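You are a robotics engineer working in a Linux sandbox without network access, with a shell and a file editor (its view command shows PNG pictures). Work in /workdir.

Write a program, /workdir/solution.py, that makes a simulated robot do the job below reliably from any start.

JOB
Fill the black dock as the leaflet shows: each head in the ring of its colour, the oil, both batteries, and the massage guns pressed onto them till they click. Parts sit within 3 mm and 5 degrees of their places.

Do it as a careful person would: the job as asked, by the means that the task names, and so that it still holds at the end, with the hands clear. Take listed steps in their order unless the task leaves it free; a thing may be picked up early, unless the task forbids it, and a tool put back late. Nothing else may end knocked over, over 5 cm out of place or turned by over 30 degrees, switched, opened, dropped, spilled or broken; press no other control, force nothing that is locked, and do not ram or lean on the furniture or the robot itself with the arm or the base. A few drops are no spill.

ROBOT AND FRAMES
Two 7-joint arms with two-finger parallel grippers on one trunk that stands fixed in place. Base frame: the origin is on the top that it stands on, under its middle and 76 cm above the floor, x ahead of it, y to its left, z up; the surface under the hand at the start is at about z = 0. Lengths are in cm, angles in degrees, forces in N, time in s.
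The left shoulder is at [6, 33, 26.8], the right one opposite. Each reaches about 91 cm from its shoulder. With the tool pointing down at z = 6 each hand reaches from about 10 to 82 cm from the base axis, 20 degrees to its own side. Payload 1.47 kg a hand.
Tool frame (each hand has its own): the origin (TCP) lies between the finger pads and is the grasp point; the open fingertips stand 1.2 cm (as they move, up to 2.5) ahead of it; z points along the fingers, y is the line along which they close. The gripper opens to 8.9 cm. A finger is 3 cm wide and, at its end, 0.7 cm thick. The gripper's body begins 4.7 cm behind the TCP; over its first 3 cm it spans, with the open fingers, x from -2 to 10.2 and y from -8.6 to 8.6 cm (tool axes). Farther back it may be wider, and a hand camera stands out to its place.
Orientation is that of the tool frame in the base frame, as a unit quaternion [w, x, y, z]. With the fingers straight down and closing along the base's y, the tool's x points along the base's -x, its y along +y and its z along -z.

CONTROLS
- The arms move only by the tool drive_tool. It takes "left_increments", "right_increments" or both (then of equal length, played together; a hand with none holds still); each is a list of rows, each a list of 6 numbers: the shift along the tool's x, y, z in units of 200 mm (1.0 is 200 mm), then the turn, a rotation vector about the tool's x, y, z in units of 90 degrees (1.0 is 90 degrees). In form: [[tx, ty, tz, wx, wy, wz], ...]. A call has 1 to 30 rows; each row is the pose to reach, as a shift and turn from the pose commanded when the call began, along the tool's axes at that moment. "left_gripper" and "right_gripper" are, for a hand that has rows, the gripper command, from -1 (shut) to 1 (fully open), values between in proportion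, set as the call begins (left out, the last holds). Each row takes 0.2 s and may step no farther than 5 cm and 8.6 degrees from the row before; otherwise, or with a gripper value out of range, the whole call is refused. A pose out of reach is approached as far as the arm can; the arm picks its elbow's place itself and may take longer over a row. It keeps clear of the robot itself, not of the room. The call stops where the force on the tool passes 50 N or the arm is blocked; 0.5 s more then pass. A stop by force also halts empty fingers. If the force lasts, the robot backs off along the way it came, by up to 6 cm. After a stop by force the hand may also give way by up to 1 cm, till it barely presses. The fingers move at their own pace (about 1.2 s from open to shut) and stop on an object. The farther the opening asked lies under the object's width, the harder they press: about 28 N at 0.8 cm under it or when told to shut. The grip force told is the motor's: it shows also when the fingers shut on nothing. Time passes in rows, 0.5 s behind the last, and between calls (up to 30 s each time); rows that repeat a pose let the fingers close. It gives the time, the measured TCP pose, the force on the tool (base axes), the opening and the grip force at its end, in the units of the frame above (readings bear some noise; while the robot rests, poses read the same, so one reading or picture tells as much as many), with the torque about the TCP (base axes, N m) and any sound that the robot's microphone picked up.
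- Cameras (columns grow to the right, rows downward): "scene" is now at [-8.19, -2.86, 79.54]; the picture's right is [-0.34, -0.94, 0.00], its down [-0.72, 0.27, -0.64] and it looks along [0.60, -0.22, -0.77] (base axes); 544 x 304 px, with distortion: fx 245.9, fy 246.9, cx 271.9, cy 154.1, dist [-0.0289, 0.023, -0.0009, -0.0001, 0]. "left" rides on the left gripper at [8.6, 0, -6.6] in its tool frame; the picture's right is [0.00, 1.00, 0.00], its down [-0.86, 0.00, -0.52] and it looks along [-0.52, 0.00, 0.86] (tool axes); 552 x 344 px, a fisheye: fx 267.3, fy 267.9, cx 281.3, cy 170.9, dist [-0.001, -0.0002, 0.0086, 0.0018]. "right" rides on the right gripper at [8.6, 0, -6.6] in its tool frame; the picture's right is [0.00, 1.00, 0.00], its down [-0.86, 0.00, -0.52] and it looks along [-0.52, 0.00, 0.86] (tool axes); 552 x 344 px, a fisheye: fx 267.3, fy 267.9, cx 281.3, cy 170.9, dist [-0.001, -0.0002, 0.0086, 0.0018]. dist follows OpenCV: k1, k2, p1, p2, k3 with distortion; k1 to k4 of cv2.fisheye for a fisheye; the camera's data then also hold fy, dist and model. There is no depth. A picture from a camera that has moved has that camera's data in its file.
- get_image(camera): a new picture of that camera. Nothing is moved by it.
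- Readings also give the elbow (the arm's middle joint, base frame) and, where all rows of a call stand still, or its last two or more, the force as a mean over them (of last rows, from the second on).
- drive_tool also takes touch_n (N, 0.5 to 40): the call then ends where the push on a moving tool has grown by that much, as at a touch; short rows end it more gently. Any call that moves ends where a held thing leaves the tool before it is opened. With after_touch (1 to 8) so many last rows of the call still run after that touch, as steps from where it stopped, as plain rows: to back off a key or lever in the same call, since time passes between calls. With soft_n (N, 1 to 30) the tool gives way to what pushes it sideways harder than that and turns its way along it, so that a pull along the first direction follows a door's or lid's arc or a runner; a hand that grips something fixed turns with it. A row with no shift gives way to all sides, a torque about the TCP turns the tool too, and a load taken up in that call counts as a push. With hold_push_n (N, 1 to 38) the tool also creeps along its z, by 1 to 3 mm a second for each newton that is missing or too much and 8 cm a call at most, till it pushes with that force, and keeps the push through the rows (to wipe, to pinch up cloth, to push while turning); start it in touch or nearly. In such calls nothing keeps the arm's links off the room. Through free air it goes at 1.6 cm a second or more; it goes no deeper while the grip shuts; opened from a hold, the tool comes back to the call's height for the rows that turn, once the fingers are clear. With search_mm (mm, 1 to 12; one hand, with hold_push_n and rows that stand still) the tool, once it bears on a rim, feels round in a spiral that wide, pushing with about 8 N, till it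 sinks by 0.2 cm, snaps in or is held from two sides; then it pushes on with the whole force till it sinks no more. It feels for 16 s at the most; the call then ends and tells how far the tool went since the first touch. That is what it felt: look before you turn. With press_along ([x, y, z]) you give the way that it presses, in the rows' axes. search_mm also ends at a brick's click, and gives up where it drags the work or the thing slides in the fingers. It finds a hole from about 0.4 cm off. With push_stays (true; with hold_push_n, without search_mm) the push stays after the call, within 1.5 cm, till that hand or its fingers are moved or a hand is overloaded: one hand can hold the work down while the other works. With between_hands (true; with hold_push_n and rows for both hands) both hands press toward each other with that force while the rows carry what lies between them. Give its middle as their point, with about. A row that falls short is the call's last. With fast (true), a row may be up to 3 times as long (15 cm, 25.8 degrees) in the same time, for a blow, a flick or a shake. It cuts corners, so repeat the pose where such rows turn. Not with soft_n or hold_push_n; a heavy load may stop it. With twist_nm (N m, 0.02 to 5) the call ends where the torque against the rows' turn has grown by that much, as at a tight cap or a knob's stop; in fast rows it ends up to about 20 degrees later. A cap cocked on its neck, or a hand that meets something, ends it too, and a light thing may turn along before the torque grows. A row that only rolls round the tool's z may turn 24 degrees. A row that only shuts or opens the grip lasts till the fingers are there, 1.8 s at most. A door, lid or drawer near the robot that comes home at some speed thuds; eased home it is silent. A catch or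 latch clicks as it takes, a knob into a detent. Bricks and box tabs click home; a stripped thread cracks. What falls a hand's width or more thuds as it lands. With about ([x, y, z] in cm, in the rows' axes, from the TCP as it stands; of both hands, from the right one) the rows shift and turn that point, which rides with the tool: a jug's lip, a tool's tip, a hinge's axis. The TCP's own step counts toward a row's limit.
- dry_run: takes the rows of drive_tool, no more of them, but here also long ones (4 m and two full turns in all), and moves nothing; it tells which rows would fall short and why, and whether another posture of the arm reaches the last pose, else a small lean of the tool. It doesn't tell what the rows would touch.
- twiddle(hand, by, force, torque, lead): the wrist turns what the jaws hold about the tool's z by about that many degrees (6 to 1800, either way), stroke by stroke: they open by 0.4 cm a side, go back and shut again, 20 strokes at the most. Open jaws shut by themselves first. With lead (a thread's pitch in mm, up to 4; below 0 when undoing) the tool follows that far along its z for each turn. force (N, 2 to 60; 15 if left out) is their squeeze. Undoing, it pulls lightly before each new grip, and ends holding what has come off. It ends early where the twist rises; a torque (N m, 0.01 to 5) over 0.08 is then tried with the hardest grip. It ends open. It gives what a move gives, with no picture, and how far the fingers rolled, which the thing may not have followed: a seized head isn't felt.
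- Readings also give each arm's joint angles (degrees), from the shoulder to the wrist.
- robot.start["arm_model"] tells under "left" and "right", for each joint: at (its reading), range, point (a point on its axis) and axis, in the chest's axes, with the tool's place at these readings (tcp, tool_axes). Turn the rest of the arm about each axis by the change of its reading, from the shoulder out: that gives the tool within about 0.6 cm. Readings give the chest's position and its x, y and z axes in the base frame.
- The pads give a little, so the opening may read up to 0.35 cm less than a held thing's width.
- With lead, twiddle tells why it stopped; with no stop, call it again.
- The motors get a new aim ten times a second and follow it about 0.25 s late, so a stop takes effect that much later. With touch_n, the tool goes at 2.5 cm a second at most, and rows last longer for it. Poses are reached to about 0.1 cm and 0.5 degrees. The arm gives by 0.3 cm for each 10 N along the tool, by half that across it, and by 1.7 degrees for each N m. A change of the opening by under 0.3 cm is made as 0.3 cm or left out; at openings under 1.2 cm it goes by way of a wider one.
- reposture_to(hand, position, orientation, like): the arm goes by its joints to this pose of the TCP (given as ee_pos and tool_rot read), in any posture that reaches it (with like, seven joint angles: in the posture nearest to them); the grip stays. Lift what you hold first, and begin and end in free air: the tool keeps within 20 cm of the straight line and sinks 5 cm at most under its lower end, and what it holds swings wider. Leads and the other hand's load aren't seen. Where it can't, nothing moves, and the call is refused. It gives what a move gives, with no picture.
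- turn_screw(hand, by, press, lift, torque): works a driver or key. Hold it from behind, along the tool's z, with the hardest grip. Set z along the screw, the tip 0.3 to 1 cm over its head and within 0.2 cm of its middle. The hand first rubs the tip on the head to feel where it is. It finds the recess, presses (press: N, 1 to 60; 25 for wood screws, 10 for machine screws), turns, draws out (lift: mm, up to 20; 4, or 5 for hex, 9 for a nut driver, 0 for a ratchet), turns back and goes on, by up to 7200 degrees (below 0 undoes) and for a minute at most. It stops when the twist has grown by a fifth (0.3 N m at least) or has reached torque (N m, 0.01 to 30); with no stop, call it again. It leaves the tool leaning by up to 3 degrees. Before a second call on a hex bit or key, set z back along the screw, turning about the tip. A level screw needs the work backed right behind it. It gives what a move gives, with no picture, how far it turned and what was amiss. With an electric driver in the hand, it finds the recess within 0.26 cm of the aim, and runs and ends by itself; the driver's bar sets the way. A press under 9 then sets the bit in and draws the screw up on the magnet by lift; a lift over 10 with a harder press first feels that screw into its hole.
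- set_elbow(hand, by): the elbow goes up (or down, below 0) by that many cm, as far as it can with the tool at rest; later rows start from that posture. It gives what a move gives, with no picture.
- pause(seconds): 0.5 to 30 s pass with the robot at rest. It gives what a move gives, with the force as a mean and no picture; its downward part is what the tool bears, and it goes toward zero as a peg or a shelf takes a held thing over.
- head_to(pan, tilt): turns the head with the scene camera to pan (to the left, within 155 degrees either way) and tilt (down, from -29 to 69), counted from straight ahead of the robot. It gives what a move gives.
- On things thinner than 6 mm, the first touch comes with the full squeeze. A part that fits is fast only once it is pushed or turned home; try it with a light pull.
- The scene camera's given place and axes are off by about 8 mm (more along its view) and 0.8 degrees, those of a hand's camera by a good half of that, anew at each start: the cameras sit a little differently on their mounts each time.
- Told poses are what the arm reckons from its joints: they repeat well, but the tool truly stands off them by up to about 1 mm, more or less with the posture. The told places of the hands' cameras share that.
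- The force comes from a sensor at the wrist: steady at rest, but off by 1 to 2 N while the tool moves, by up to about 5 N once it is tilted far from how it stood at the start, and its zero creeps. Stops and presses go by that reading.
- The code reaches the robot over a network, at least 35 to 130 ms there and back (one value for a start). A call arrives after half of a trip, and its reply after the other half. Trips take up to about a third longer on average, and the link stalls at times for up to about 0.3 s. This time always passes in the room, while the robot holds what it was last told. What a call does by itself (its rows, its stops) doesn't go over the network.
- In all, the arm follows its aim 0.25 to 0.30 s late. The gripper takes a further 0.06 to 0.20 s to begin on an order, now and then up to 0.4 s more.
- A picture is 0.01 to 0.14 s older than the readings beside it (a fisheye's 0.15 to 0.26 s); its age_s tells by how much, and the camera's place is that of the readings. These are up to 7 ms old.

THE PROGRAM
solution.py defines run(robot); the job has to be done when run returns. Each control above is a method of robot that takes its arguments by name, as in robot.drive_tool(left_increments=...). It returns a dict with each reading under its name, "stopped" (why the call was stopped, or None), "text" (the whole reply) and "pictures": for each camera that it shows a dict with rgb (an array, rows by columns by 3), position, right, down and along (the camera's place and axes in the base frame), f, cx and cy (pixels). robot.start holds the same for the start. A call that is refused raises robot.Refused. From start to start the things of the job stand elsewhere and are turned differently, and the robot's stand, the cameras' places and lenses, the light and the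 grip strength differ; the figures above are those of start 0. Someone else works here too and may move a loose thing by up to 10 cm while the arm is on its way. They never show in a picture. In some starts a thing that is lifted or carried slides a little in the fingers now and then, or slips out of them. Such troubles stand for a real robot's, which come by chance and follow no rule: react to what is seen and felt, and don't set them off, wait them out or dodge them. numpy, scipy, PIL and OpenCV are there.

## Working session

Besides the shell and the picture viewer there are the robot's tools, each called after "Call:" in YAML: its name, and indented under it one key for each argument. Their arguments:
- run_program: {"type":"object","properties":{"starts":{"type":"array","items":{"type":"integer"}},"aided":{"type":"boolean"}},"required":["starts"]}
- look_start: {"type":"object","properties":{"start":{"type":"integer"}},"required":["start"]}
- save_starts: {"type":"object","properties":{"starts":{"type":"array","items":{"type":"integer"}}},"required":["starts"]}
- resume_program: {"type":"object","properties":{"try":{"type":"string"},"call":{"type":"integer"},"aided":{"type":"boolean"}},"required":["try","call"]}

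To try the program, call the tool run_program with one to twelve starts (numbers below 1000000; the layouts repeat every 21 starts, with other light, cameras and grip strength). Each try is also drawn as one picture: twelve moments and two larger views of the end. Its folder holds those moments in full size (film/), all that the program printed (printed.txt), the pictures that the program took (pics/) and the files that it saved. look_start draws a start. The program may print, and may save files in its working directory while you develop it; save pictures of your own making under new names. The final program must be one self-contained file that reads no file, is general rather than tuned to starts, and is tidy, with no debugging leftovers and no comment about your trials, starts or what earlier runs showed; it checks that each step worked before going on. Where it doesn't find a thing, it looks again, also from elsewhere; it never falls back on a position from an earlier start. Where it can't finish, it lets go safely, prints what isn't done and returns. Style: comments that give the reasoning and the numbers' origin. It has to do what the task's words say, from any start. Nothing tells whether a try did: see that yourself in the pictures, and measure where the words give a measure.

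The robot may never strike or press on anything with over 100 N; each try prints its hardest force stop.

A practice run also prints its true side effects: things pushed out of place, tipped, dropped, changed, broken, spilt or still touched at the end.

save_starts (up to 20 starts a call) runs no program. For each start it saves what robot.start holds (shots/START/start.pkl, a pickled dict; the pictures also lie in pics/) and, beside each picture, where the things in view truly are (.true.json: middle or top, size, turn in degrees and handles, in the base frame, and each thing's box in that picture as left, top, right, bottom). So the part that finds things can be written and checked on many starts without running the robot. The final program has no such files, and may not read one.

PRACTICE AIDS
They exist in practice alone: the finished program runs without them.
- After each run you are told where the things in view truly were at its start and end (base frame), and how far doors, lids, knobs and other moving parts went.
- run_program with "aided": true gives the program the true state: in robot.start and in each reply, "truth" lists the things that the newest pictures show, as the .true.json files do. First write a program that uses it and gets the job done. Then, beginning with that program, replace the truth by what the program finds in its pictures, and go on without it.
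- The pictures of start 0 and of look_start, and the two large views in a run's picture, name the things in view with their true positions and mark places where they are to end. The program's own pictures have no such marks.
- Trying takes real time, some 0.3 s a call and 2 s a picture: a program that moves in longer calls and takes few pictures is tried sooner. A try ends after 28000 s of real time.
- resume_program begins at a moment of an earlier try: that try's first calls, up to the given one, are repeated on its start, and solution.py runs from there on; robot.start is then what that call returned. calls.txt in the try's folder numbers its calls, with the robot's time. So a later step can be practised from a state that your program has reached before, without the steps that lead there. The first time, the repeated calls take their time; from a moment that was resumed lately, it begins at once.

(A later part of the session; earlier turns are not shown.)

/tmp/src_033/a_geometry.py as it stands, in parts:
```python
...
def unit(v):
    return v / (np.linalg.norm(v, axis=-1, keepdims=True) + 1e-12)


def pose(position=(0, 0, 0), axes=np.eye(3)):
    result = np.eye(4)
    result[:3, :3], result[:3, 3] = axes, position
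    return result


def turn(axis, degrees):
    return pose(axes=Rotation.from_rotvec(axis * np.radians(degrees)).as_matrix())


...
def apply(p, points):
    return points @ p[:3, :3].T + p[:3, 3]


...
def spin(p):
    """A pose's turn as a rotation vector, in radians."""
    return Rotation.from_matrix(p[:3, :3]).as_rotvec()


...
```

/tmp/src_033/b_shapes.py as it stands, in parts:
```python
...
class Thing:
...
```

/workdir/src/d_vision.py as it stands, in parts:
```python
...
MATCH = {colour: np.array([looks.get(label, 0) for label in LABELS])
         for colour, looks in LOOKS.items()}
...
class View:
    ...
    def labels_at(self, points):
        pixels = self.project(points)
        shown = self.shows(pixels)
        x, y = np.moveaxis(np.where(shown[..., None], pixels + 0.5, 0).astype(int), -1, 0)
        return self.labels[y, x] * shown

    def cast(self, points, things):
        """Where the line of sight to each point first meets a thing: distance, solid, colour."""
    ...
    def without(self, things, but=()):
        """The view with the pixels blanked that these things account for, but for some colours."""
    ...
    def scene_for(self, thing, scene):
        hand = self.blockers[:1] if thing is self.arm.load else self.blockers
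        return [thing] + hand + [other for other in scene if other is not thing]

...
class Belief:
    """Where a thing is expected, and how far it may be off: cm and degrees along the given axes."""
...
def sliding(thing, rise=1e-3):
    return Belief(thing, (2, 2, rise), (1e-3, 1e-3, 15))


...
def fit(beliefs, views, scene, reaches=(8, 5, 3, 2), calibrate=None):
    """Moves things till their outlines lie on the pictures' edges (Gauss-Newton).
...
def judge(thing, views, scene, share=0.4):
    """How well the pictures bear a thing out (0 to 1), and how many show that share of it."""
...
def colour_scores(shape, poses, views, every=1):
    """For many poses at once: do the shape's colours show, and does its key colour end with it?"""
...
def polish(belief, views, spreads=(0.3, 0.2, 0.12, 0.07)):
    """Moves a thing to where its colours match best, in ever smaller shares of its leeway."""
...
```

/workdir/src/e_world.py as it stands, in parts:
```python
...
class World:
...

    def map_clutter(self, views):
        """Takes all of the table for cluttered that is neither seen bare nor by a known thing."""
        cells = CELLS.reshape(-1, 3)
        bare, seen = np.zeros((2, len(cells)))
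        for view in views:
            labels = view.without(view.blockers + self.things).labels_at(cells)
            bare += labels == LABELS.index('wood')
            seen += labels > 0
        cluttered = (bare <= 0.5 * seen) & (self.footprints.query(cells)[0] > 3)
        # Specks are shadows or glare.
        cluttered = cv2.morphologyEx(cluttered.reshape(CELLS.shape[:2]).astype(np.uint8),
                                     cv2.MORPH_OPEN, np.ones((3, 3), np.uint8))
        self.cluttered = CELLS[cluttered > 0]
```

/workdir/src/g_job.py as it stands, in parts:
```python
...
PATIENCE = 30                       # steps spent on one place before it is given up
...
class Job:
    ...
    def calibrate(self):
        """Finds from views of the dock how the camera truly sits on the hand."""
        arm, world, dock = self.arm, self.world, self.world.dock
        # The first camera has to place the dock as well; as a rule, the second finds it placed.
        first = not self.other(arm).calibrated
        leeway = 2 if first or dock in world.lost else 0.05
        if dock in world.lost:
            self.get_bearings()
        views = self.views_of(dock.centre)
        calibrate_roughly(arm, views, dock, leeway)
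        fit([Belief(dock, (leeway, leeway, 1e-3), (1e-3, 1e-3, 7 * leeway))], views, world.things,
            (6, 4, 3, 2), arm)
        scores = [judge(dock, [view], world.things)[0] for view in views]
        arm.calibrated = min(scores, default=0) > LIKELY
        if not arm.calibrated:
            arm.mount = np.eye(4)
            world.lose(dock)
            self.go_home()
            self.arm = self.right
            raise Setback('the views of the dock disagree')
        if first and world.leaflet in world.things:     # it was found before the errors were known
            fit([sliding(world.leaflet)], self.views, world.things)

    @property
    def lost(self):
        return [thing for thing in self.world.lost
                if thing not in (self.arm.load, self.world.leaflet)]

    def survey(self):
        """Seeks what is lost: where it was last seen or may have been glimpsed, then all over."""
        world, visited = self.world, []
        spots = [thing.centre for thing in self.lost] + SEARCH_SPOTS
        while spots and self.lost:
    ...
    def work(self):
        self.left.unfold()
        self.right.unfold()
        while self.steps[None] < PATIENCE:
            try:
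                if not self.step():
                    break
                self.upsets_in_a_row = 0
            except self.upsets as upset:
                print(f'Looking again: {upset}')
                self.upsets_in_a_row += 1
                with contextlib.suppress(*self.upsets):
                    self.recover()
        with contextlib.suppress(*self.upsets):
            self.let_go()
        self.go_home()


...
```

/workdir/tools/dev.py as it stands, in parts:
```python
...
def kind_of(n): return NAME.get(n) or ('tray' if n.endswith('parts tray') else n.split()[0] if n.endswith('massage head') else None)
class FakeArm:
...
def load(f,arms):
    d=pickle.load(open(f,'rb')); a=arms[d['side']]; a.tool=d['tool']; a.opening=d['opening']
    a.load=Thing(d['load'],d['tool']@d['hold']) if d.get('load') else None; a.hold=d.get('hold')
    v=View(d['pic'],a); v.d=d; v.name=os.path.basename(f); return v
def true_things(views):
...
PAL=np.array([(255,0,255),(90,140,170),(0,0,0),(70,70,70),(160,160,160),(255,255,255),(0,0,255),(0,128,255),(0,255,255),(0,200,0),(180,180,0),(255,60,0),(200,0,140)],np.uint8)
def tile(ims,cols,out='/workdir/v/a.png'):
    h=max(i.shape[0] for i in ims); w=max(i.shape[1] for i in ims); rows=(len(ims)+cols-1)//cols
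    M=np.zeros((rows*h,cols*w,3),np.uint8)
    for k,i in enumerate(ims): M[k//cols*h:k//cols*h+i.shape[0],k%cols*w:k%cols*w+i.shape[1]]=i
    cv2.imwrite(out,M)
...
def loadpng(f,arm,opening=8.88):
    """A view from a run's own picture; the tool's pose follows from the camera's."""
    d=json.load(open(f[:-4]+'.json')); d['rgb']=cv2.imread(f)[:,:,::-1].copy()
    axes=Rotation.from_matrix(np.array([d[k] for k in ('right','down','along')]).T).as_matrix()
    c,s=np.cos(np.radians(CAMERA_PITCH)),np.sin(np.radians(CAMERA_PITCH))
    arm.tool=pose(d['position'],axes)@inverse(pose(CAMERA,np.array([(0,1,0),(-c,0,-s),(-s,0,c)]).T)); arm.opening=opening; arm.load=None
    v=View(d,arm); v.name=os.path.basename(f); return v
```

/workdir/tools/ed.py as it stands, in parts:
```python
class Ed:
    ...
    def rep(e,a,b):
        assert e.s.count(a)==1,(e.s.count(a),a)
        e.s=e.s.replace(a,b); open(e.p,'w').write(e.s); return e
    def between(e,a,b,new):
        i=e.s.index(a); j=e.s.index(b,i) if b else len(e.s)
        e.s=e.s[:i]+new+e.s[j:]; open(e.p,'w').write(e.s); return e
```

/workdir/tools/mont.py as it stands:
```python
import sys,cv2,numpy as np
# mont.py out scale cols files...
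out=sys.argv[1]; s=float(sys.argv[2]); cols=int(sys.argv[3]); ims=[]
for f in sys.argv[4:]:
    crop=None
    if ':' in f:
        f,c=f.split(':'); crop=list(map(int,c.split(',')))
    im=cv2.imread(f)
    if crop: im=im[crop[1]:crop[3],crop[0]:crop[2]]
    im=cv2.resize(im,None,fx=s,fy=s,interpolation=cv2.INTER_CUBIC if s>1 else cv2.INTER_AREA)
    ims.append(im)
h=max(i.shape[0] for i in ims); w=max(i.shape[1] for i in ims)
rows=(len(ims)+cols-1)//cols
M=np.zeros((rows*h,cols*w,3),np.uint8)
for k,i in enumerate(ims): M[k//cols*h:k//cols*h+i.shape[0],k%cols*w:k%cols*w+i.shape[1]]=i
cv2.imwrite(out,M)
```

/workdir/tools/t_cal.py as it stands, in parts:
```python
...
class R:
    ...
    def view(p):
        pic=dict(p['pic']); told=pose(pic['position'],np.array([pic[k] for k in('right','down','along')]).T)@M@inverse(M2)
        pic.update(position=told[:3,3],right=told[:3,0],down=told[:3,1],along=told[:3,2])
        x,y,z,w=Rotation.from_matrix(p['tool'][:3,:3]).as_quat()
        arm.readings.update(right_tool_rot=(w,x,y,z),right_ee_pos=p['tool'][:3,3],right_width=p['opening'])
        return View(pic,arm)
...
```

View /workdir/v/a.png

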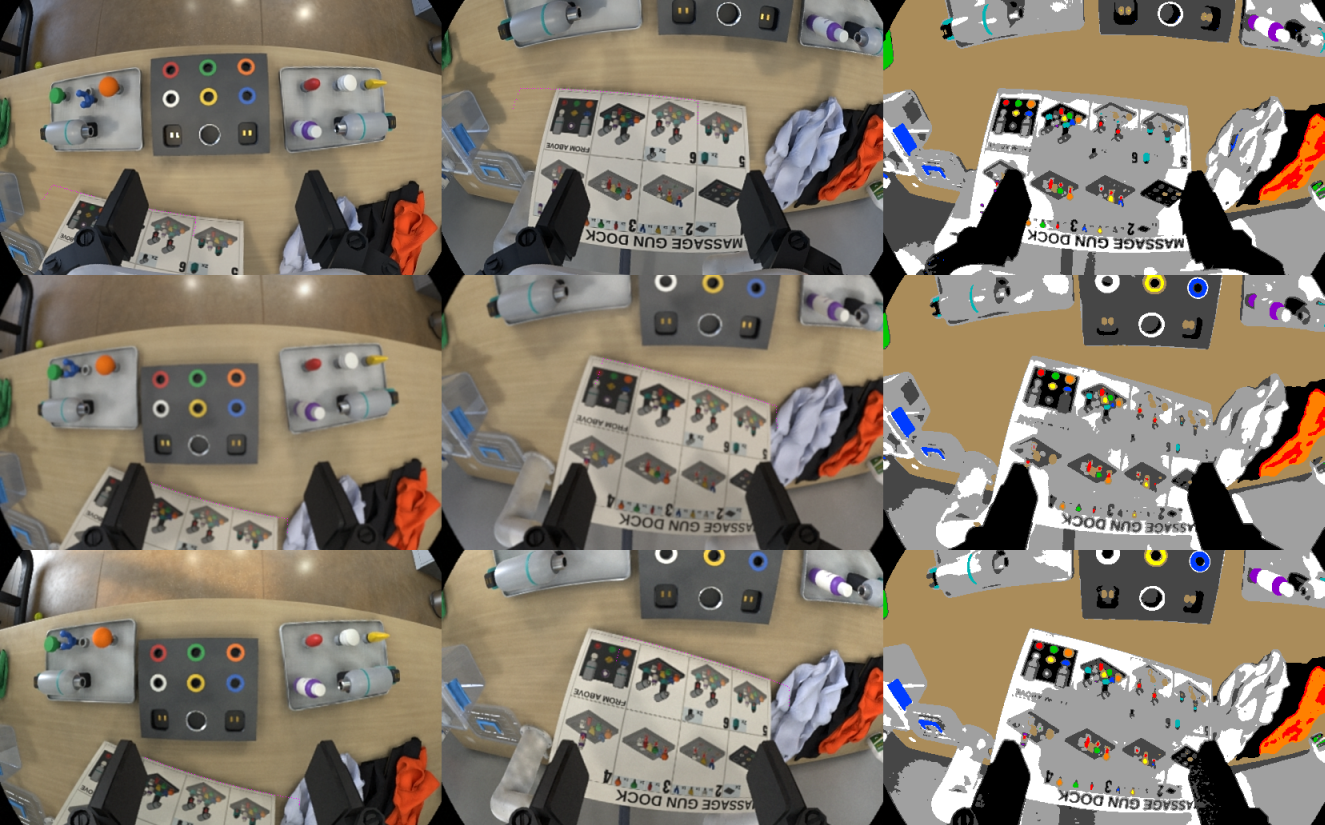

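```bash
cd /workdir; python - <<'E'
exec(open('/workdir/tools/ed.py').read())
e=Ed('g_job.py')
e.between("        if first and world.leaflet in world.things:","    @property\n    def lost(self):",'''        if first and world.leaflet in world.things:
            world.refit_leaflet(self.views)

''')
e=Ed('e_world.py')
e.rep('''    def map_clutter(self, views):''','''    def refit_leaflet(self, views):
        """Places the leaflet well, once the camera is calibrated.

        Its foot looks much alike all along, so a search may have it 10 cm off in that direction.
        """
        along_foot = Belief(self.leaflet, (20, 0.3, 1e-3), (1e-3, 1e-3, 1), self.leaflet.pose[:3, :3])
        polish(along_foot, [view.without(view.blockers) for view in views])
        fit([sliding(self.leaflet)], views, self.things)

    def map_clutter(self, views):''')
e.rep("""        along_foot = Belief(self.leaflet, (20, 0.3, 1e-3), (1e-3, 1e-3, 1), self.leaflet.pose[:3, :3])
        polish(along_foot, [view.without(view.blockers) for view in views])
        fit([sliding(self.leaflet)], views, self.things)
""","""        leaflet = self.leaflet
        along_foot = Belief(leaflet, (20, 0.3, 1e-3), (1e-3, 1e-3, 1), leaflet.pose[:3, :3])
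        polish(along_foot, [view.without(view.blockers) for view in views])
        fit([sliding(leaflet)], views, self.things)
""")
E
export OMP_NUM_THREADS=1 OPENBLAS_NUM_THREADS=1; rm v/leaf_*
( (N=40 timeout 280 python tools/t_cal.py 2.5 0.3 0.3 1 2; N=40 timeout 280 python tools/t_cal.py -1 0 0 1 2) > /tmp/c0.txt 2>&1 & (N=40 timeout 280 python tools/t_cal.py 2.0 0.8 0.8 0 2; N=40 timeout 280 python tools/t_cal.py -1 0 0 0 2) > /tmp/c1.txt 2>&1; wait); cat /tmp/c0.txt /tmp/c1.txt; ls v/leaf_*
```

```text
29 runs; failed 0.0 no leaflet 0.0 mount err max [0.08 0.4 ] leaflet mean [-0.06 -1.6  -0.22] sd [0.19 0.15 0.46] range [-0.5  -2.07 -0.96] [ 0.31 -1.4   0.52]
s/021_start60 [ 0.38  0.37 -0.61] mount err [0.   0.01] leaflet [-4.84 -1.51] -0.5 True 
29 runs; failed 0.0 no leaflet 0.0 mount err max [0.01 0.02] leaflet mean [-0.23 -1.59 -0.17] sd [0.89 0.14 0.43] range [-4.84 -2.03 -0.82] [ 0.16 -1.37  0.67]
29 runs; failed 0.0 no leaflet 0.0 mount err max [0.17 0.86] leaflet mean [-0.03 -1.57 -0.26] sd [0.31 0.12 0.58] range [-0.57 -1.9  -1.32] [ 0.48 -1.35  1.09]
29 runs; failed 0.0 no leaflet 0.0 mount err max [0.01 0.02] leaflet mean [-0.12 -1.55 -0.15] sd [0.18 0.09 0.46] range [-0.47 -1.69 -0.93] [ 0.23 -1.38  0.84]
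v/leaf_60.png
```

View /workdir/v/leaf_60.png

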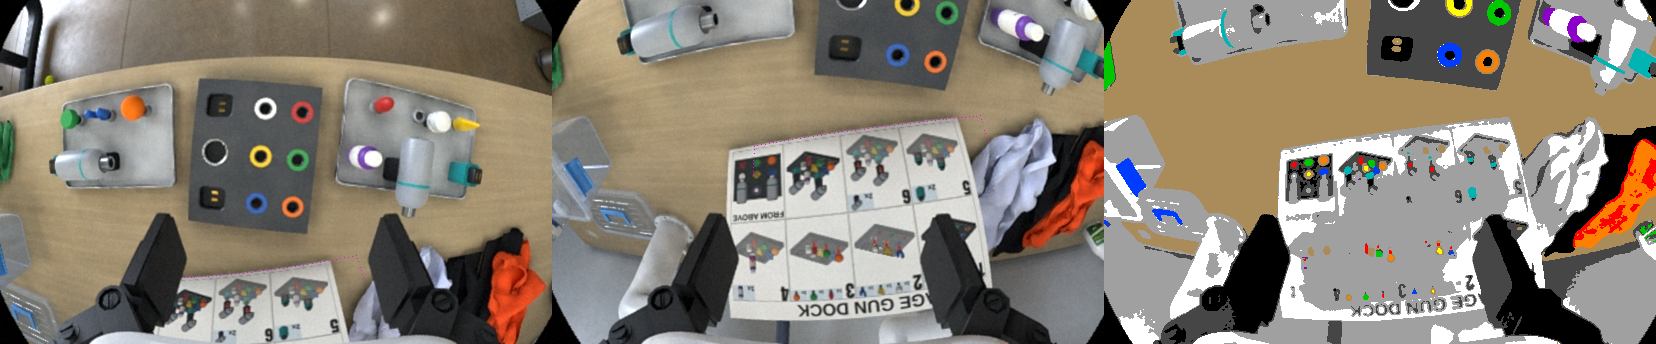

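```bash
cd /workdir; grep -h "found leaflet" runs/021_start60/log.txt; grep -h "found leaflet" runs/0[23]*/log.txt | sed 's/.*err\[//; s/\].*//' | awk '{print $2}' | sort -n | awk '{a[NR]=$1} END{print NR, a[1],a[2],a[3],a[4],a[5],"...",a[NR-3],a[NR-2],a[NR-1],a[NR]}'
```

```text
      found leaflet 0.93 [ 28.61 -14.18  13.25] yaw 100 tilt 0 err[ 2.11  0.62 -0.05] y-0 t0/0 
60 -6.93 -1.67 -1.66 -1.47 -1.38 ... 0.61 0.62 0.73 0.88
```

```bash
cd /workdir; cat > tools/t_leaf2.py <<'E'
exec(open('/workdir/tools/dev.py').read())
runs={}
for d in sorted(glob.glob('/workdir/runs/0[23]*')):
    if os.path.exists(d+'/p_008.pkl') and os.path.exists(d+'/log.txt'):
        L=open(d+'/log.txt').read()
        if 'search [1] [ 56 -25' in L and 'search [2] [ 32 -12' in L and 'search [6, 7, 8] [ 60 -50' in L: runs[d.split('start')[-1]]=d
S=np.arange(-12,12.1,1.); print(S)
for k,d in runs.items():
    a=FakeArm('right'); vs=[load(d+'/p_%03d.pkl'%n,{'right':a}) for n in range(1,7)]; a.mount=vs[5].d['mount']; vs=vs[:5]
    T={kind_of(t['name']):t for v in vs for t in v.d['truth']}['leaflet']
    leaf=Thing('leaflet',pose([*T['centre'][:2],0])@turn(Z,T['yaw'])@pose((0,0.33,0))); fit([sliding(leaf)],vs,[]); p0=leaf.pose
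    poses=np.array([p0@pose(X*s) for s in S]); off=[v.without(v.blockers) for v in vs]
    c=colour_scores(leaf.shape,poses,off); c1=colour_scores(leaf.shape,poses,off[1:2])
    j=[]
    for p in poses: leaf.pose=p; j.append(judge(leaf,vs,[])[0])
    print(k,'colour all',S[c.argmax()],'one',S[c1.argmax()],'judge',S[np.argmax(j)],'margin %.3f'%(j[12]-max(j[:10]+j[15:])))
    if k=='60': print((c*100).round(), (c1*100).round(), (np.array(j)*100).round(),sep='\n')
E
OMP_NUM_THREADS=1 timeout 550 python tools/t_leaf2.py | awk '{printf "%s | ", $0; if (NR%3==0) print ""}'
```

```text
[-12. -11. -10.  -9.  -8.  -7.  -6.  -5.  -4.  -3.  -2.  -1.   0.   1.   2.   3.   4.   5.   6.   7.   8.   9.  10.  11.  12.] | 31 colour all -1.0 one -1.0 judge 0.0 margin 0.111 | 32 colour all 1.0 one 1.0 judge 1.0 margin 0.072 | 
33 colour all -1.0 one 1.0 judge 0.0 margin 0.100 | 36 colour all -1.0 one -1.0 judge 1.0 margin 0.133 | 38 colour all -1.0 one -2.0 judge 1.0 margin 0.106 | 
46 colour all -1.0 one -1.0 judge 0.0 margin 0.088 | 24 colour all -1.0 one -1.0 judge 1.0 margin 0.076 | 27 colour all -1.0 one 1.0 judge 1.0 margin 0.095 | 
34 colour all 0.0 one -2.0 judge 0.0 margin 0.081 | 40 colour all -1.0 one 2.0 judge 0.0 margin 0.085 | 44 colour all 1.0 one 1.0 judge 0.0 margin 0.068 | 
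56 colour all -1.0 one -1.0 judge 0.0 margin 0.102 | 60 colour all -2.0 one -1.0 judge 1.0 margin 0.101 | [41. 43. 48. 45. 44. 41. 45. 41. 45. 48. 52. 47. 45. 44. 41. 39. 41. 40. 40. 38. 39. 37. 38. 37. 36.] | 
[43. 42. 56. 55. 57. 57. 59. 48. 51. 54. 62. 72. 63. 56. 54. 56. 53. 53. 56. 55. 51. 50. 56. 50. 47.] | [58. 61. 63. 64. 63. 65. 71. 67. 70. 74. 76. 83. 85. 87. 77. 75. 70. 72. 69. 65. 65. 60. 60. 60. 55.] | 62 colour all -1.0 one -1.0 judge 0.0 margin 0.116 | 
63 colour all -1.0 one -1.0 judge 0.0 margin 0.108 | 64 colour all 0.0 one -1.0 judge 1.0 margin 0.090 | 67 colour all -1.0 one -1.0 judge 0.0 margin 0.108 | 
68 colour all -1.0 one 1.0 judge 0.0 margin 0.066 | 70 colour all 3.0 one 8.0 judge 0.0 margin 0.037 | 71 colour all -1.0 one -1.0 judge 1.0 margin 0.138 | 
72 colour all -1.0 one -1.0 judge 0.0 margin 0.090 | 73 colour all -1.0 one -1.0 judge 0.0 margin 0.079 | 74 colour all 0.0 one 1.0 judge 1.0 margin 0.090 | 
75 colour all -1.0 one 1.0 judge 1.0 margin 0.087 | 78 colour all -1.0 one 0.0 judge 1.0 margin 0.121 | 79 colour all -1.0 one -1.0 judge 1.0 margin 0.078 | 
80 colour all -1.0 one -2.0 judge 0.0 margin 0.097 | 84 colour all -1.0 one -1.0 judge 1.0 margin 0.084 | 102 colour all -1.0 one -1.0 judge 1.0 margin 0.068 | 
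103 colour all 1.0 one 2.0 judge 1.0 margin 0.048 | 85 colour all -1.0 one -1.0 judge 1.0 margin 0.074 | 87 colour all -1.0 one -1.0 judge 1.0 margin 0.069 | 
88 colour all -1.0 one -1.0 judge 1.0 margin 0.097 | 89 colour all -1.0 one -2.0 judge 0.0 margin 0.065 | 91 colour all 1.0 one 9.0 judge -1.0 margin 0.058 | 
92 colour all 0.0 one -1.0 judge 1.0 margin 0.119 | 100 colour all -1.0 one -1.0 judge 0.0 margin 0.120 | 106 colour all -1.0 one -1.0 judge 0.0 margin 0.112 | 
109 colour all 0.0 one -1.0 judge 1.0 margin 0.086 | 124 colour all 0.0 one 3.0 judge 0.0 margin 0.056 | 86 colour all 0.0 one 1.0 judge 1.0 margin 0.059 | 
90 colour all -1.0 one 1.0 judge 1.0 margin 0.078 | 97 colour all 0.0 one 1.0 judge 1.0 margin 0.069 | 98 colour all -1.0 one -1.0 judge 0.0 margin 0.140 | 
125 colour all -1.0 one -1.0 judge 0.0 margin 0.100 | 128 colour all 0.0 one 1.0 judge 0.0 margin 0.068 | 130 colour all -1.0 one -1.0 judge 1.0 margin 0.079 | 
137 colour all -1.0 one 1.0 judge 0.0 margin 0.102 | 139 colour all -1.0 one 1.0 judge 1.0 margin 0.105 | 140 colour all -1.0 one -1.0 judge 1.0 margin 0.076 | 
142 colour all -1.0 one -1.0 judge 1.0 margin 0.075 | 145 colour all 0.0 one 2.0 judge 1.0 margin 0.086 | 148 colour all -1.0 one -2.0 judge 1.0 margin 0.111 | 
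155 colour all -1.0 one -1.0 judge 0.0 margin 0.102 | 161 colour all -1.0 one -1.0 judge 1.0 margin 0.107 | 166 colour all 1.0 one 3.0 judge 1.0 margin 0.033 | 
173 colour all -1.0 one -2.0 judge 0.0 margin 0.059 | 180 colour all 1.0 one 1.0 judge 0.0 margin 0.108 | 
```

```bash
cd /workdir; python - <<'E'
exec(open('/workdir/tools/ed.py').read())
e=Ed('e_world.py')
e.rep("""        along_foot = Belief(leaflet, (20, 0.3, 1e-3), (1e-3, 1e-3, 1), leaflet.pose[:3, :3])
        polish(along_foot, [view.without(view.blockers) for view in views])
        fit([sliding(leaflet)], views, self.things)
""","""        fit([sliding(leaflet)], views, self.things)
        slid = [Thing('leaflet', leaflet.pose @ pose(X * along)) for along in range(-14, 15)]
        leaflet.pose = max(slid, key=lambda thing: judge(thing, views, [self.dock])[0]).pose
        fit([sliding(leaflet)], views, self.things)
""")
E
export OMP_NUM_THREADS=1 OPENBLAS_NUM_THREADS=1; rm v/leaf_*
( (N=40 timeout 280 python tools/t_cal.py 2.5 0.3 0.3 1 2; N=40 timeout 280 python tools/t_cal.py -1 0 0 1 2) > /tmp/c0.txt 2>&1 & (N=40 timeout 280 python tools/t_cal.py 2.0 0.8 0.8 0 2; N=40 timeout 280 python tools/t_cal.py -1 0 0 0 2) > /tmp/c1.txt 2>&1; wait); cat /tmp/c0.txt /tmp/c1.txt; ls v/leaf_*
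```

```text
29 runs; failed 0.0 no leaflet 0.0 mount err max [0.08 0.4 ] leaflet mean [-0.07 -1.6  -0.22] sd [0.25 0.15 0.47] range [-0.87 -2.07 -0.96] [ 0.31 -1.4   0.52]
s/022_start70 [-0.15 -0.38 -0.05] mount err [0. 0.] leaflet [-1.07 -1.55] -0.4 True 
29 runs; failed 0.0 no leaflet 0.0 mount err max [0.01 0.02] leaflet mean [-0.08 -1.59 -0.18] sd [0.25 0.14 0.43] range [-1.07 -2.03 -0.83] [ 0.17 -1.37  0.67]
29 runs; failed 0.0 no leaflet 0.0 mount err max [0.17 0.86] leaflet mean [-0.02 -1.57 -0.26] sd [0.32 0.12 0.58] range [-0.57 -1.9  -1.32] [ 0.48 -1.35  1.09]
29 runs; failed 0.0 no leaflet 0.0 mount err max [0.01 0.02] leaflet mean [-0.09 -1.55 -0.15] sd [0.17 0.09 0.46] range [-0.42 -1.69 -0.92] [ 0.23 -1.38  0.84]ls: cannot access 'v/leaf_*': No such file or directory
```

```bash
cd /workdir; python - <<'E'
exec(open('/workdir/tools/ed.py').read())
e=Ed('g_job.py')
e.rep("while self.steps[None] < PATIENCE:","while self.steps[None] < PATIENCE and self.upsets_in_a_row < PATIENCE // 3:")
E
awk 'length>100' src/*.py; ls shots/0 shots/0/pics; python - <<'E'
import json
print(json.dumps(json.load(open('/workdir/shots/0/pics/000_right.true.json')))[:900])
E
```

```text
shots/0:
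pics
start.pkl

shots/0/pics:
000_left.json
000_left.png
000_left.true.json
000_right.json
000_right.png
000_right.true.json
000_scene.json
000_scene.png
000_scene.true.json
{"time_s": 0.0, "things": [{"name": "massage gun dock", "centre": [51.3, -27.1, 1.4], "size": [23.6, 20.0, 2.8], "yaw": 10.0, "tilt": 0, "foot_top_z": [0.0, 2.9], "box": [319, 88, 437, 225]}, {"name": "ball massage head", "centre": [62.0, -4.9, 3.9], "size": [4.2, 4.2, 6.9], "yaw": 94.0, "tilt": 0, "foot_top_z": [0.4, 7.3], "box": [453, 202, 473, 227]}, {"name": "flat massage head", "centre": [60.8, 11.1, 3.0], "size": [3.8, 3.8, 5.2], "yaw": 94.0, "tilt": 0, "foot_top_z": [0.4, 5.6], "box": [501, 201, 517, 214]}, {"name": "bullet massage head", "centre": [63.5, -47.4, 3.8], "size": [2.4, 2.4, 6.8], "yaw": 87.0, "tilt": 0, "foot_top_z": [0.4, 7.2], "box": [262, 214, 275, 238]}, {"name": "fork massage head", "centre": [58.8, 2.9, 3.6], "size": [4.5, 2.2, 6.5], "yaw": 142.0, "tilt": 0, "foot_top_z": [0.4, 6.9], "box": [479, 188, 501, 214]}, {"name": "wedge massage head", "centre": [62.8, -
```

Call:
save_starts:
  starts: [2000,2001,2002,2003,2004,2005,2006,2007,2008,2009,2010,2011,2012,2013,2014,2015,2016,2017,2018,2019]

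```text
shots/2000: start.pkl, pics/000_scene.true.json, pics/000_right.true.json, pics/000_left.true.json
shots/2001: start.pkl, pics/000_scene.true.json, pics/000_right.true.json, pics/000_left.true.json
shots/2002: start.pkl, pics/000_scene.true.json, pics/000_right.true.json, pics/000_left.true.json
shots/2003: start.pkl, pics/000_scene.true.json, pics/000_right.true.json, pics/000_left.true.json
shots/2004: start.pkl, pics/000_scene.true.json, pics/000_right.true.json, pics/000_left.true.json
shots/2005: start.pkl, pics/000_scene.true.json, pics/000_right.true.json, pics/000_left.true.json
shots/2006: start.pkl, pics/000_scene.true.json, pics/000_right.true.json, pics/000_left.true.json
shots/2007: start.pkl, pics/000_scene.true.json, pics/000_right.true.json, pics/000_left.true.json
shots/2008: start.pkl, pics/000_scene.true.json, pics/000_right.true.json, pics/000_left.true.json
shots/2009: start.pkl, pics/000_scene.true.json, pics/000_right.true.json, pics/000_left.true.json
shots/2010: start.pkl, pics/000_scene.true.json, pics/000_right.true.json, pics/000_left.true.json
shots/2011: start.pkl, pics/000_scene.true.json, pics/000_right.true.json, pics/000_left.true.json
shots/2012: start.pkl, pics/000_scene.true.json, pics/000_right.true.json, pics/000_left.true.json
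shots/2013: start.pkl, pics/000_scene.true.json, pics/000_right.true.json, pics/000_left.true.json
shots/2014: start.pkl, pics/000_scene.true.json, pics/000_right.true.json, pics/000_left.true.json
shots/2015: start.pkl, pics/000_scene.true.json, pics/000_right.true.json, pics/000_left.true.json
shots/2016: start.pkl, pics/000_scene.true.json, pics/000_right.true.json, pics/000_left.true.json
shots/2017: start.pkl, pics/000_scene.true.json, pics/000_right.true.json, pics/000_left.true.json
shots/2018: start.pkl, pics/000_scene.true.json, pics/000_right.true.json, pics/000_left.true.json
shots/2019: start.pkl, pics/000_scene.true.json, pics/000_right.true.json, pics/000_left.true.json
```

Call:
save_starts:
  starts: [2020,2021,2022,2023,2024,2025,2026,2027,2028,2029,2030,2031,2032,2033,2034,2035,2036,2037,2038,2039]

```text
shots/2020: start.pkl, pics/000_scene.true.json, pics/000_right.true.json, pics/000_left.true.json
shots/2021: start.pkl, pics/000_scene.true.json, pics/000_right.true.json, pics/000_left.true.json
shots/2022: start.pkl, pics/000_scene.true.json, pics/000_right.true.json, pics/000_left.true.json
shots/2023: start.pkl, pics/000_scene.true.json, pics/000_right.true.json, pics/000_left.true.json
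shots/2024: start.pkl, pics/000_scene.true.json, pics/000_right.true.json, pics/000_left.true.json
shots/2025: start.pkl, pics/000_scene.true.json, pics/000_right.true.json, pics/000_left.true.json
shots/2026: start.pkl, pics/000_scene.true.json, pics/000_right.true.json, pics/000_left.true.json
shots/2027: start.pkl, pics/000_scene.true.json, pics/000_right.true.json, pics/000_left.true.json
shots/2028: start.pkl, pics/000_scene.true.json, pics/000_right.true.json, pics/000_left.true.json
shots/2029: start.pkl, pics/000_scene.true.json, pics/000_right.true.json, pics/000_left.true.json
shots/2030: start.pkl, pics/000_scene.true.json, pics/000_right.true.json, pics/000_left.true.json
shots/2031: start.pkl, pics/000_scene.true.json, pics/000_right.true.json, pics/000_left.true.json
shots/2032: start.pkl, pics/000_scene.true.json, pics/000_right.true.json, pics/000_left.true.json
shots/2033: start.pkl, pics/000_scene.true.json, pics/000_right.true.json, pics/000_left.true.json
shots/2034: start.pkl, pics/000_scene.true.json, pics/000_right.true.json, pics/000_left.true.json
shots/2035: start.pkl, pics/000_scene.true.json, pics/000_right.true.json, pics/000_left.true.json
shots/2036: start.pkl, pics/000_scene.true.json, pics/000_right.true.json, pics/000_left.true.json
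shots/2037: start.pkl, pics/000_scene.true.json, pics/000_right.true.json, pics/000_left.true.json
shots/2038: start.pkl, pics/000_scene.true.json, pics/000_right.true.json, pics/000_left.true.json
shots/2039: start.pkl, pics/000_scene.true.json, pics/000_right.true.json, pics/000_left.true.json
```

Call:
save_starts:
  starts: [2040,2041,2042,2043,2044,2045,2046,2047,2048,2049,2050,2051,2052,2053,2054,2055,2056,2057,2058,2059]

```text
shots/2040: start.pkl, pics/000_scene.true.json, pics/000_right.true.json, pics/000_left.true.json
shots/2041: start.pkl, pics/000_scene.true.json, pics/000_right.true.json, pics/000_left.true.json
shots/2042: start.pkl, pics/000_scene.true.json, pics/000_right.true.json, pics/000_left.true.json
shots/2043: start.pkl, pics/000_scene.true.json, pics/000_right.true.json, pics/000_left.true.json
shots/2044: start.pkl, pics/000_scene.true.json, pics/000_right.true.json, pics/000_left.true.json
shots/2045: start.pkl, pics/000_scene.true.json, pics/000_right.true.json, pics/000_left.true.json
shots/2046: start.pkl, pics/000_scene.true.json, pics/000_right.true.json, pics/000_left.true.json
shots/2047: start.pkl, pics/000_scene.true.json, pics/000_right.true.json, pics/000_left.true.json
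shots/2048: start.pkl, pics/000_scene.true.json, pics/000_right.true.json, pics/000_left.true.json
shots/2049: start.pkl, pics/000_scene.true.json, pics/000_right.true.json, pics/000_left.true.json
shots/2050: start.pkl, pics/000_scene.true.json, pics/000_right.true.json, pics/000_left.true.json
shots/2051: start.pkl, pics/000_scene.true.json, pics/000_right.true.json, pics/000_left.true.json
shots/2052: start.pkl, pics/000_scene.true.json, pics/000_right.true.json, pics/000_left.true.json
shots/2053: start.pkl, pics/000_scene.true.json, pics/000_right.true.json, pics/000_left.true.json
shots/2054: start.pkl, pics/000_scene.true.json, pics/000_right.true.json, pics/000_left.true.json
shots/2055: start.pkl, pics/000_scene.true.json, pics/000_right.true.json, pics/000_left.true.json
shots/2056: start.pkl, pics/000_scene.true.json, pics/000_right.true.json, pics/000_left.true.json
shots/2057: start.pkl, pics/000_scene.true.json, pics/000_right.true.json, pics/000_left.true.json
shots/2058: start.pkl, pics/000_scene.true.json, pics/000_right.true.json, pics/000_left.true.json
shots/2059: start.pkl, pics/000_scene.true.json, pics/000_right.true.json, pics/000_left.true.json
```

Call:
save_starts:
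  starts: [2060,2061,2062,2063,2064,2065,2066,2067,2068,2069,2070,2071,2072,2073,2074,2075,2076,2077,2078,2079]

```text
shots/2060: start.pkl, pics/000_scene.true.json, pics/000_right.true.json, pics/000_left.true.json
shots/2061: start.pkl, pics/000_scene.true.json, pics/000_right.true.json, pics/000_left.true.json
shots/2062: start.pkl, pics/000_scene.true.json, pics/000_right.true.json, pics/000_left.true.json
shots/2063: start.pkl, pics/000_scene.true.json, pics/000_right.true.json, pics/000_left.true.json
shots/2064: start.pkl, pics/000_scene.true.json, pics/000_right.true.json, pics/000_left.true.json
shots/2065: start.pkl, pics/000_scene.true.json, pics/000_right.true.json, pics/000_left.true.json
shots/2066: start.pkl, pics/000_scene.true.json, pics/000_right.true.json, pics/000_left.true.json
shots/2067: start.pkl, pics/000_scene.true.json, pics/000_right.true.json, pics/000_left.true.json
shots/2068: start.pkl, pics/000_scene.true.json, pics/000_right.true.json, pics/000_left.true.json
shots/2069: start.pkl, pics/000_scene.true.json, pics/000_right.true.json, pics/000_left.true.json
shots/2070: start.pkl, pics/000_scene.true.json, pics/000_right.true.json, pics/000_left.true.json
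shots/2071: start.pkl, pics/000_scene.true.json, pics/000_right.true.json, pics/000_left.true.json
shots/2072: start.pkl, pics/000_scene.true.json, pics/000_right.true.json, pics/000_left.true.json
shots/2073: start.pkl, pics/000_scene.true.json, pics/000_right.true.json, pics/000_left.true.json
shots/2074: start.pkl, pics/000_scene.true.json, pics/000_right.true.json, pics/000_left.true.json
shots/2075: start.pkl, pics/000_scene.true.json, pics/000_right.true.json, pics/000_left.true.json
shots/2076: start.pkl, pics/000_scene.true.json, pics/000_right.true.json, pics/000_left.true.json
shots/2077: start.pkl, pics/000_scene.true.json, pics/000_right.true.json, pics/000_left.true.json
shots/2078: start.pkl, pics/000_scene.true.json, pics/000_right.true.json, pics/000_left.true.json
shots/2079: start.pkl, pics/000_scene.true.json, pics/000_right.true.json, pics/000_left.true.json
```

Call:
save_starts:
  starts: [2080,2081,2082,2083,2084,2085,2086,2087,2088,2089,2090,2091,2092,2093,2094,2095,2096,2097,2098,2099]

```text
shots/2080: start.pkl, pics/000_scene.true.json, pics/000_right.true.json, pics/000_left.true.json
shots/2081: start.pkl, pics/000_scene.true.json, pics/000_right.true.json, pics/000_left.true.json
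shots/2082: start.pkl, pics/000_scene.true.json, pics/000_right.true.json, pics/000_left.true.json
shots/2083: start.pkl, pics/000_scene.true.json, pics/000_right.true.json, pics/000_left.true.json
shots/2084: start.pkl, pics/000_scene.true.json, pics/000_right.true.json, pics/000_left.true.json
shots/2085: start.pkl, pics/000_scene.true.json, pics/000_right.true.json, pics/000_left.true.json
shots/2086: start.pkl, pics/000_scene.true.json, pics/000_right.true.json, pics/000_left.true.json
shots/2087: start.pkl, pics/000_scene.true.json, pics/000_right.true.json, pics/000_left.true.json
shots/2088: start.pkl, pics/000_scene.true.json, pics/000_right.true.json, pics/000_left.true.json
shots/2089: start.pkl, pics/000_scene.true.json, pics/000_right.true.json, pics/000_left.true.json
shots/2090: start.pkl, pics/000_scene.true.json, pics/000_right.true.json, pics/000_left.true.json
shots/2091: start.pkl, pics/000_scene.true.json, pics/000_right.true.json, pics/000_left.true.json
shots/2092: start.pkl, pics/000_scene.true.json, pics/000_right.true.json, pics/000_left.true.json
shots/2093: start.pkl, pics/000_scene.true.json, pics/000_right.true.json, pics/000_left.true.json
shots/2094: start.pkl, pics/000_scene.true.json, pics/000_right.true.json, pics/000_left.true.json
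shots/2095: start.pkl, pics/000_scene.true.json, pics/000_right.true.json, pics/000_left.true.json
shots/2096: start.pkl, pics/000_scene.true.json, pics/000_right.true.json, pics/000_left.true.json
shots/2097: start.pkl, pics/000_scene.true.json, pics/000_right.true.json, pics/000_left.true.json
shots/2098: start.pkl, pics/000_scene.true.json, pics/000_right.true.json, pics/000_left.true.json
shots/2099: start.pkl, pics/000_scene.true.json, pics/000_right.true.json, pics/000_left.true.json
```

```bash
cd /workdir; python tools/mont.py v/a.png 0.42 6 $(for s in $(seq 2000 2017); do echo shots/$s/pics/000_right.png shots/$s/pics/000_left.png; done)
```

```text
(no output)
```

View /workdir/v/a.png

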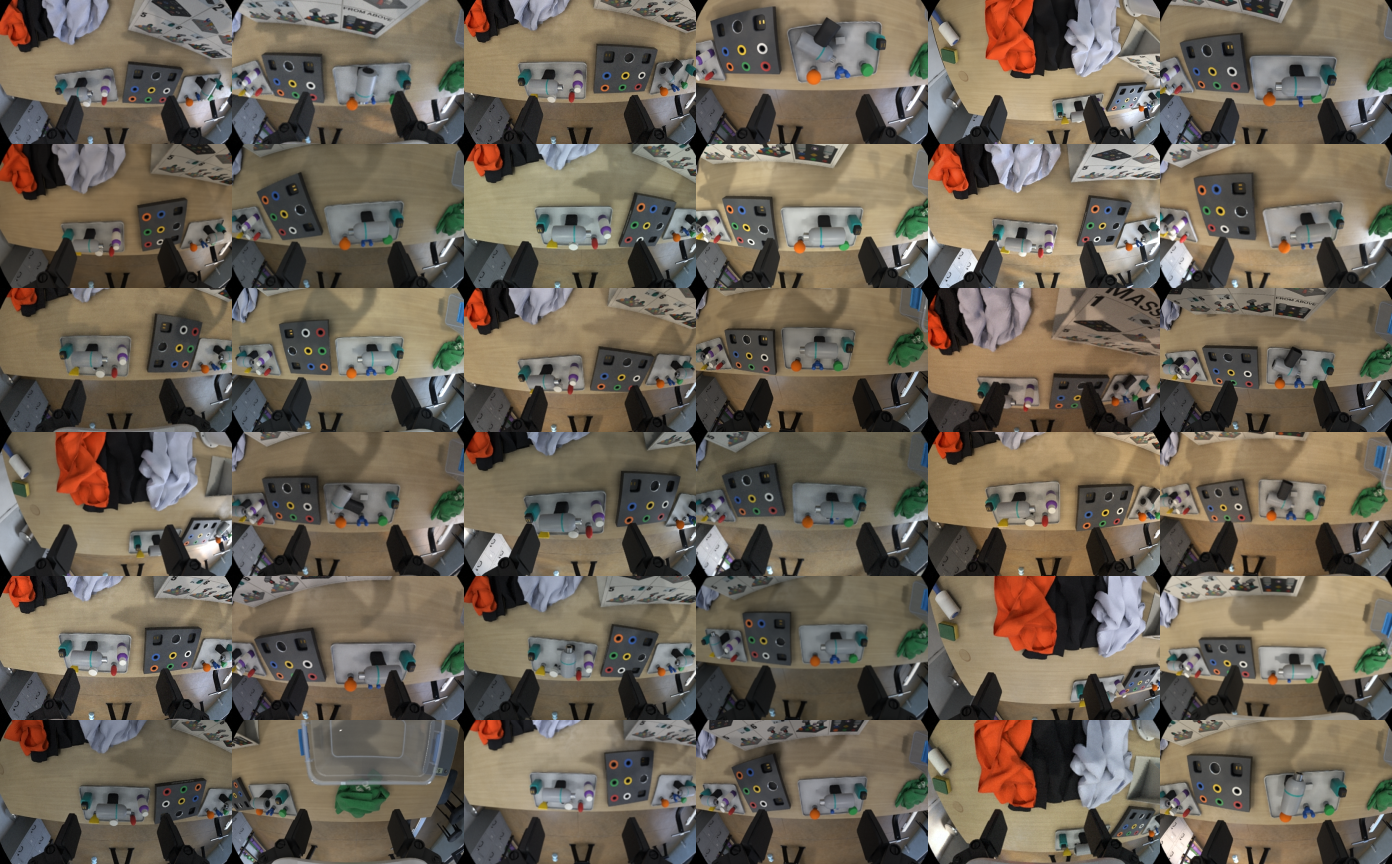

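```bash
cd /workdir; cat > tools/t_light.py <<'E'
exec(open('/workdir/tools/dev.py').read())
part=int(sys.argv[1]); rows=[]
for s in list(range(2000,2100))[part::2]:
    for side in ('right','left'):
        f='/workdir/shots/%d/pics/000_%s.png'%(s,side); a=FakeArm(side); v=loadpng(f,a)
        v.d={'truth':[t for t in json.load(open(f[:-4]+'.true.json'))['things'] if not t.get('tilt') and not(t['name']=='massage gun' and t['centre'][2]<5)]}
        T=[t for t in true_things([v]) if t.kind!='leaflet']
        if not any(t.kind=='dock' for t in T): continue
        fit([Belief(t,(0.03,)*3,(0.1,0.1,0.3)) for t in T if t.kind in('dock','tray','gun','battery','ball','oil')],[v],T,(12,8,6,4,3,2),a)
        r={'mount':np.r_[a.mount[:3,3],np.degrees(spin(a.mount))]}
        for t in T:
            p,n,c=t.shape.marks; p,n=apply(t.pose,p),n@t.pose[:3,:3].T
            seen=(np.sum(n*unit(v.eye-p),1)>0.5)&(v.labels_at(p)>0)&(v.cast(p,v.scene_for(t,T))[0]>np.linalg.norm(p-v.eye,axis=1)-0.1)&(c==t.shape.key)
            if seen.sum()>12 and np.linalg.norm(t.centre-v.eye)<(62 if t.kind=='dock' else 48):
                fit([Belief(t,(0.1,)*3,(0.1,0.1,1))],[v],T,(2,2))
                r[t.kind]=(np.mean(MATCH[t.shape.key][v.labels_at(p[seen])]),judge(t,[v],T)[0])
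        rows.append((s,side,r))
pickle.dump(rows,open('/tmp/light%d.pkl'%part,'wb'))
E
export OMP_NUM_THREADS=1 OPENBLAS_NUM_THREADS=1; (timeout 560 python tools/t_light.py 0 & timeout 560 python tools/t_light.py 1; wait); python - <<'E'
import pickle,numpy as np
np.set_printoptions(precision=2,suppress=True,linewidth=200)
R=pickle.load(open('/tmp/light0.pkl','rb'))+pickle.load(open('/tmp/light1.pkl','rb'))
M=np.array([r['mount'] for _,_,r in R]); print(len(R),M.std(0),abs(M).max(0)); print(sorted([(round(abs(r['mount'][2]),2),s,sd) for s,sd,r in R])[-8:])
for k in 'dock tray ball flat bullet fork wedge cushion oil battery gun'.split():
    L=sorted((round(r[k][0],2),round(r[k][1],2),s,sd[0]) for s,sd,r in R if k in r)
    if L: print(k,len(L),'med %.2f/%.2f'%(np.median([l[0] for l in L]),np.median([l[1] for l in L])),' '.join('%.2f/%.2f@%d%s'%l for l in L[:6]))
E
```

```text
200 [0.31 0.28 0.58 0.29 0.33 0.29] [0.95 0.84 1.47 0.91 0.98 1.15]
[(np.float64(1.18), 2063, 'left'), (np.float64(1.19), 2069, 'right'), (np.float64(1.25), 2018, 'left'), (np.float64(1.25), 2032, 'left'), (np.float64(1.26), 2021, 'left'), (np.float64(1.27), 2006, 'right'), (np.float64(1.28), 2081, 'right'), (np.float64(1.47), 2004, 'right')]
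dock 156 med 0.96/0.70 0.79/0.61@2005r 0.81/0.42@2044r 0.81/0.62@2063r 0.81/0.72@2058r 0.81/0.73@2036l 0.85/0.53@2033r
tray 107 med 0.97/0.71 0.89/0.63@2030l 0.89/0.77@2053l 0.91/0.71@2022l 0.91/0.85@2072l 0.92/0.60@2042r 0.92/0.75@2098r
ball 72 med 1.00/0.80 0.93/0.80@2060l 0.96/0.51@2039l 0.96/0.66@2062l 0.96/0.77@2005l 0.96/0.77@2082l 0.96/0.78@2048l
flat 54 med 0.96/0.83 0.78/0.80@2041l 0.82/0.59@2000l 0.82/0.72@2072l 0.85/0.81@2062l 0.85/0.83@2010l 0.86/0.83@2045l
bullet 46 med 1.00/0.81 0.94/0.54@2044r 0.94/0.80@2074r 0.95/0.75@2021r 0.95/0.81@2049r 0.95/0.82@2007r 0.95/0.87@2032r
fork 55 med 0.96/0.76 0.80/0.59@2070l 0.85/0.61@2042l 0.86/0.67@2033l 0.88/0.56@2005l 0.88/0.72@2084l 0.88/0.80@2048l
wedge 26 med 0.72/0.57 0.54/0.29@2037r 0.58/0.59@2071r 0.59/0.60@2042r 0.62/0.36@2060r 0.62/0.49@2077r 0.68/0.44@2011r
cushion 42 med 0.92/0.71 0.84/0.72@2007r 0.86/0.56@2049r 0.86/0.67@2076r 0.87/0.69@2013r 0.87/0.73@2086r 0.87/0.77@2061r
oil 38 med 0.74/0.66 0.53/0.61@2066r 0.59/0.56@2037r 0.62/0.61@2051r 0.62/0.65@2005r 0.62/0.65@2013r 0.65/0.69@2033r
battery 117 med 0.93/0.71 0.87/0.58@2016r 0.87/0.58@2029r 0.87/0.62@2078l 0.87/0.66@2062l 0.87/0.67@2085l 0.87/0.67@2094l
gun 127 med 0.96/0.83 0.19/0.44@2063l 0.50/0.58@2055r 0.65/0.64@2026r 0.65/0.77@2014l 0.70/0.64@2034r 0.73/0.68@2042l
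```

```bash
cd /workdir; cat > /tmp/x.py <<'E'
exec(open('/workdir/tools/dev.py').read())
ims=[]
for s,side in ((2037,'right'),(2060,'right'),(2063,'left'),(2044,'right'),(2055,'right'),(2011,'right')):
    f='/workdir/shots/%d/pics/000_%s.png'%(s,side); v=loadpng(f,FakeArm(side))
    ims+=[cv2.imread(f)[110:290,130:552],np.clip(v.rgb[:,:,::-1]*170,0,255).astype(np.uint8)[110:290,130:552],PAL[v.labels][110:290,130:552]]
tile(ims,3)
E
python /tmp/x.py
```

```text
(no output)
```

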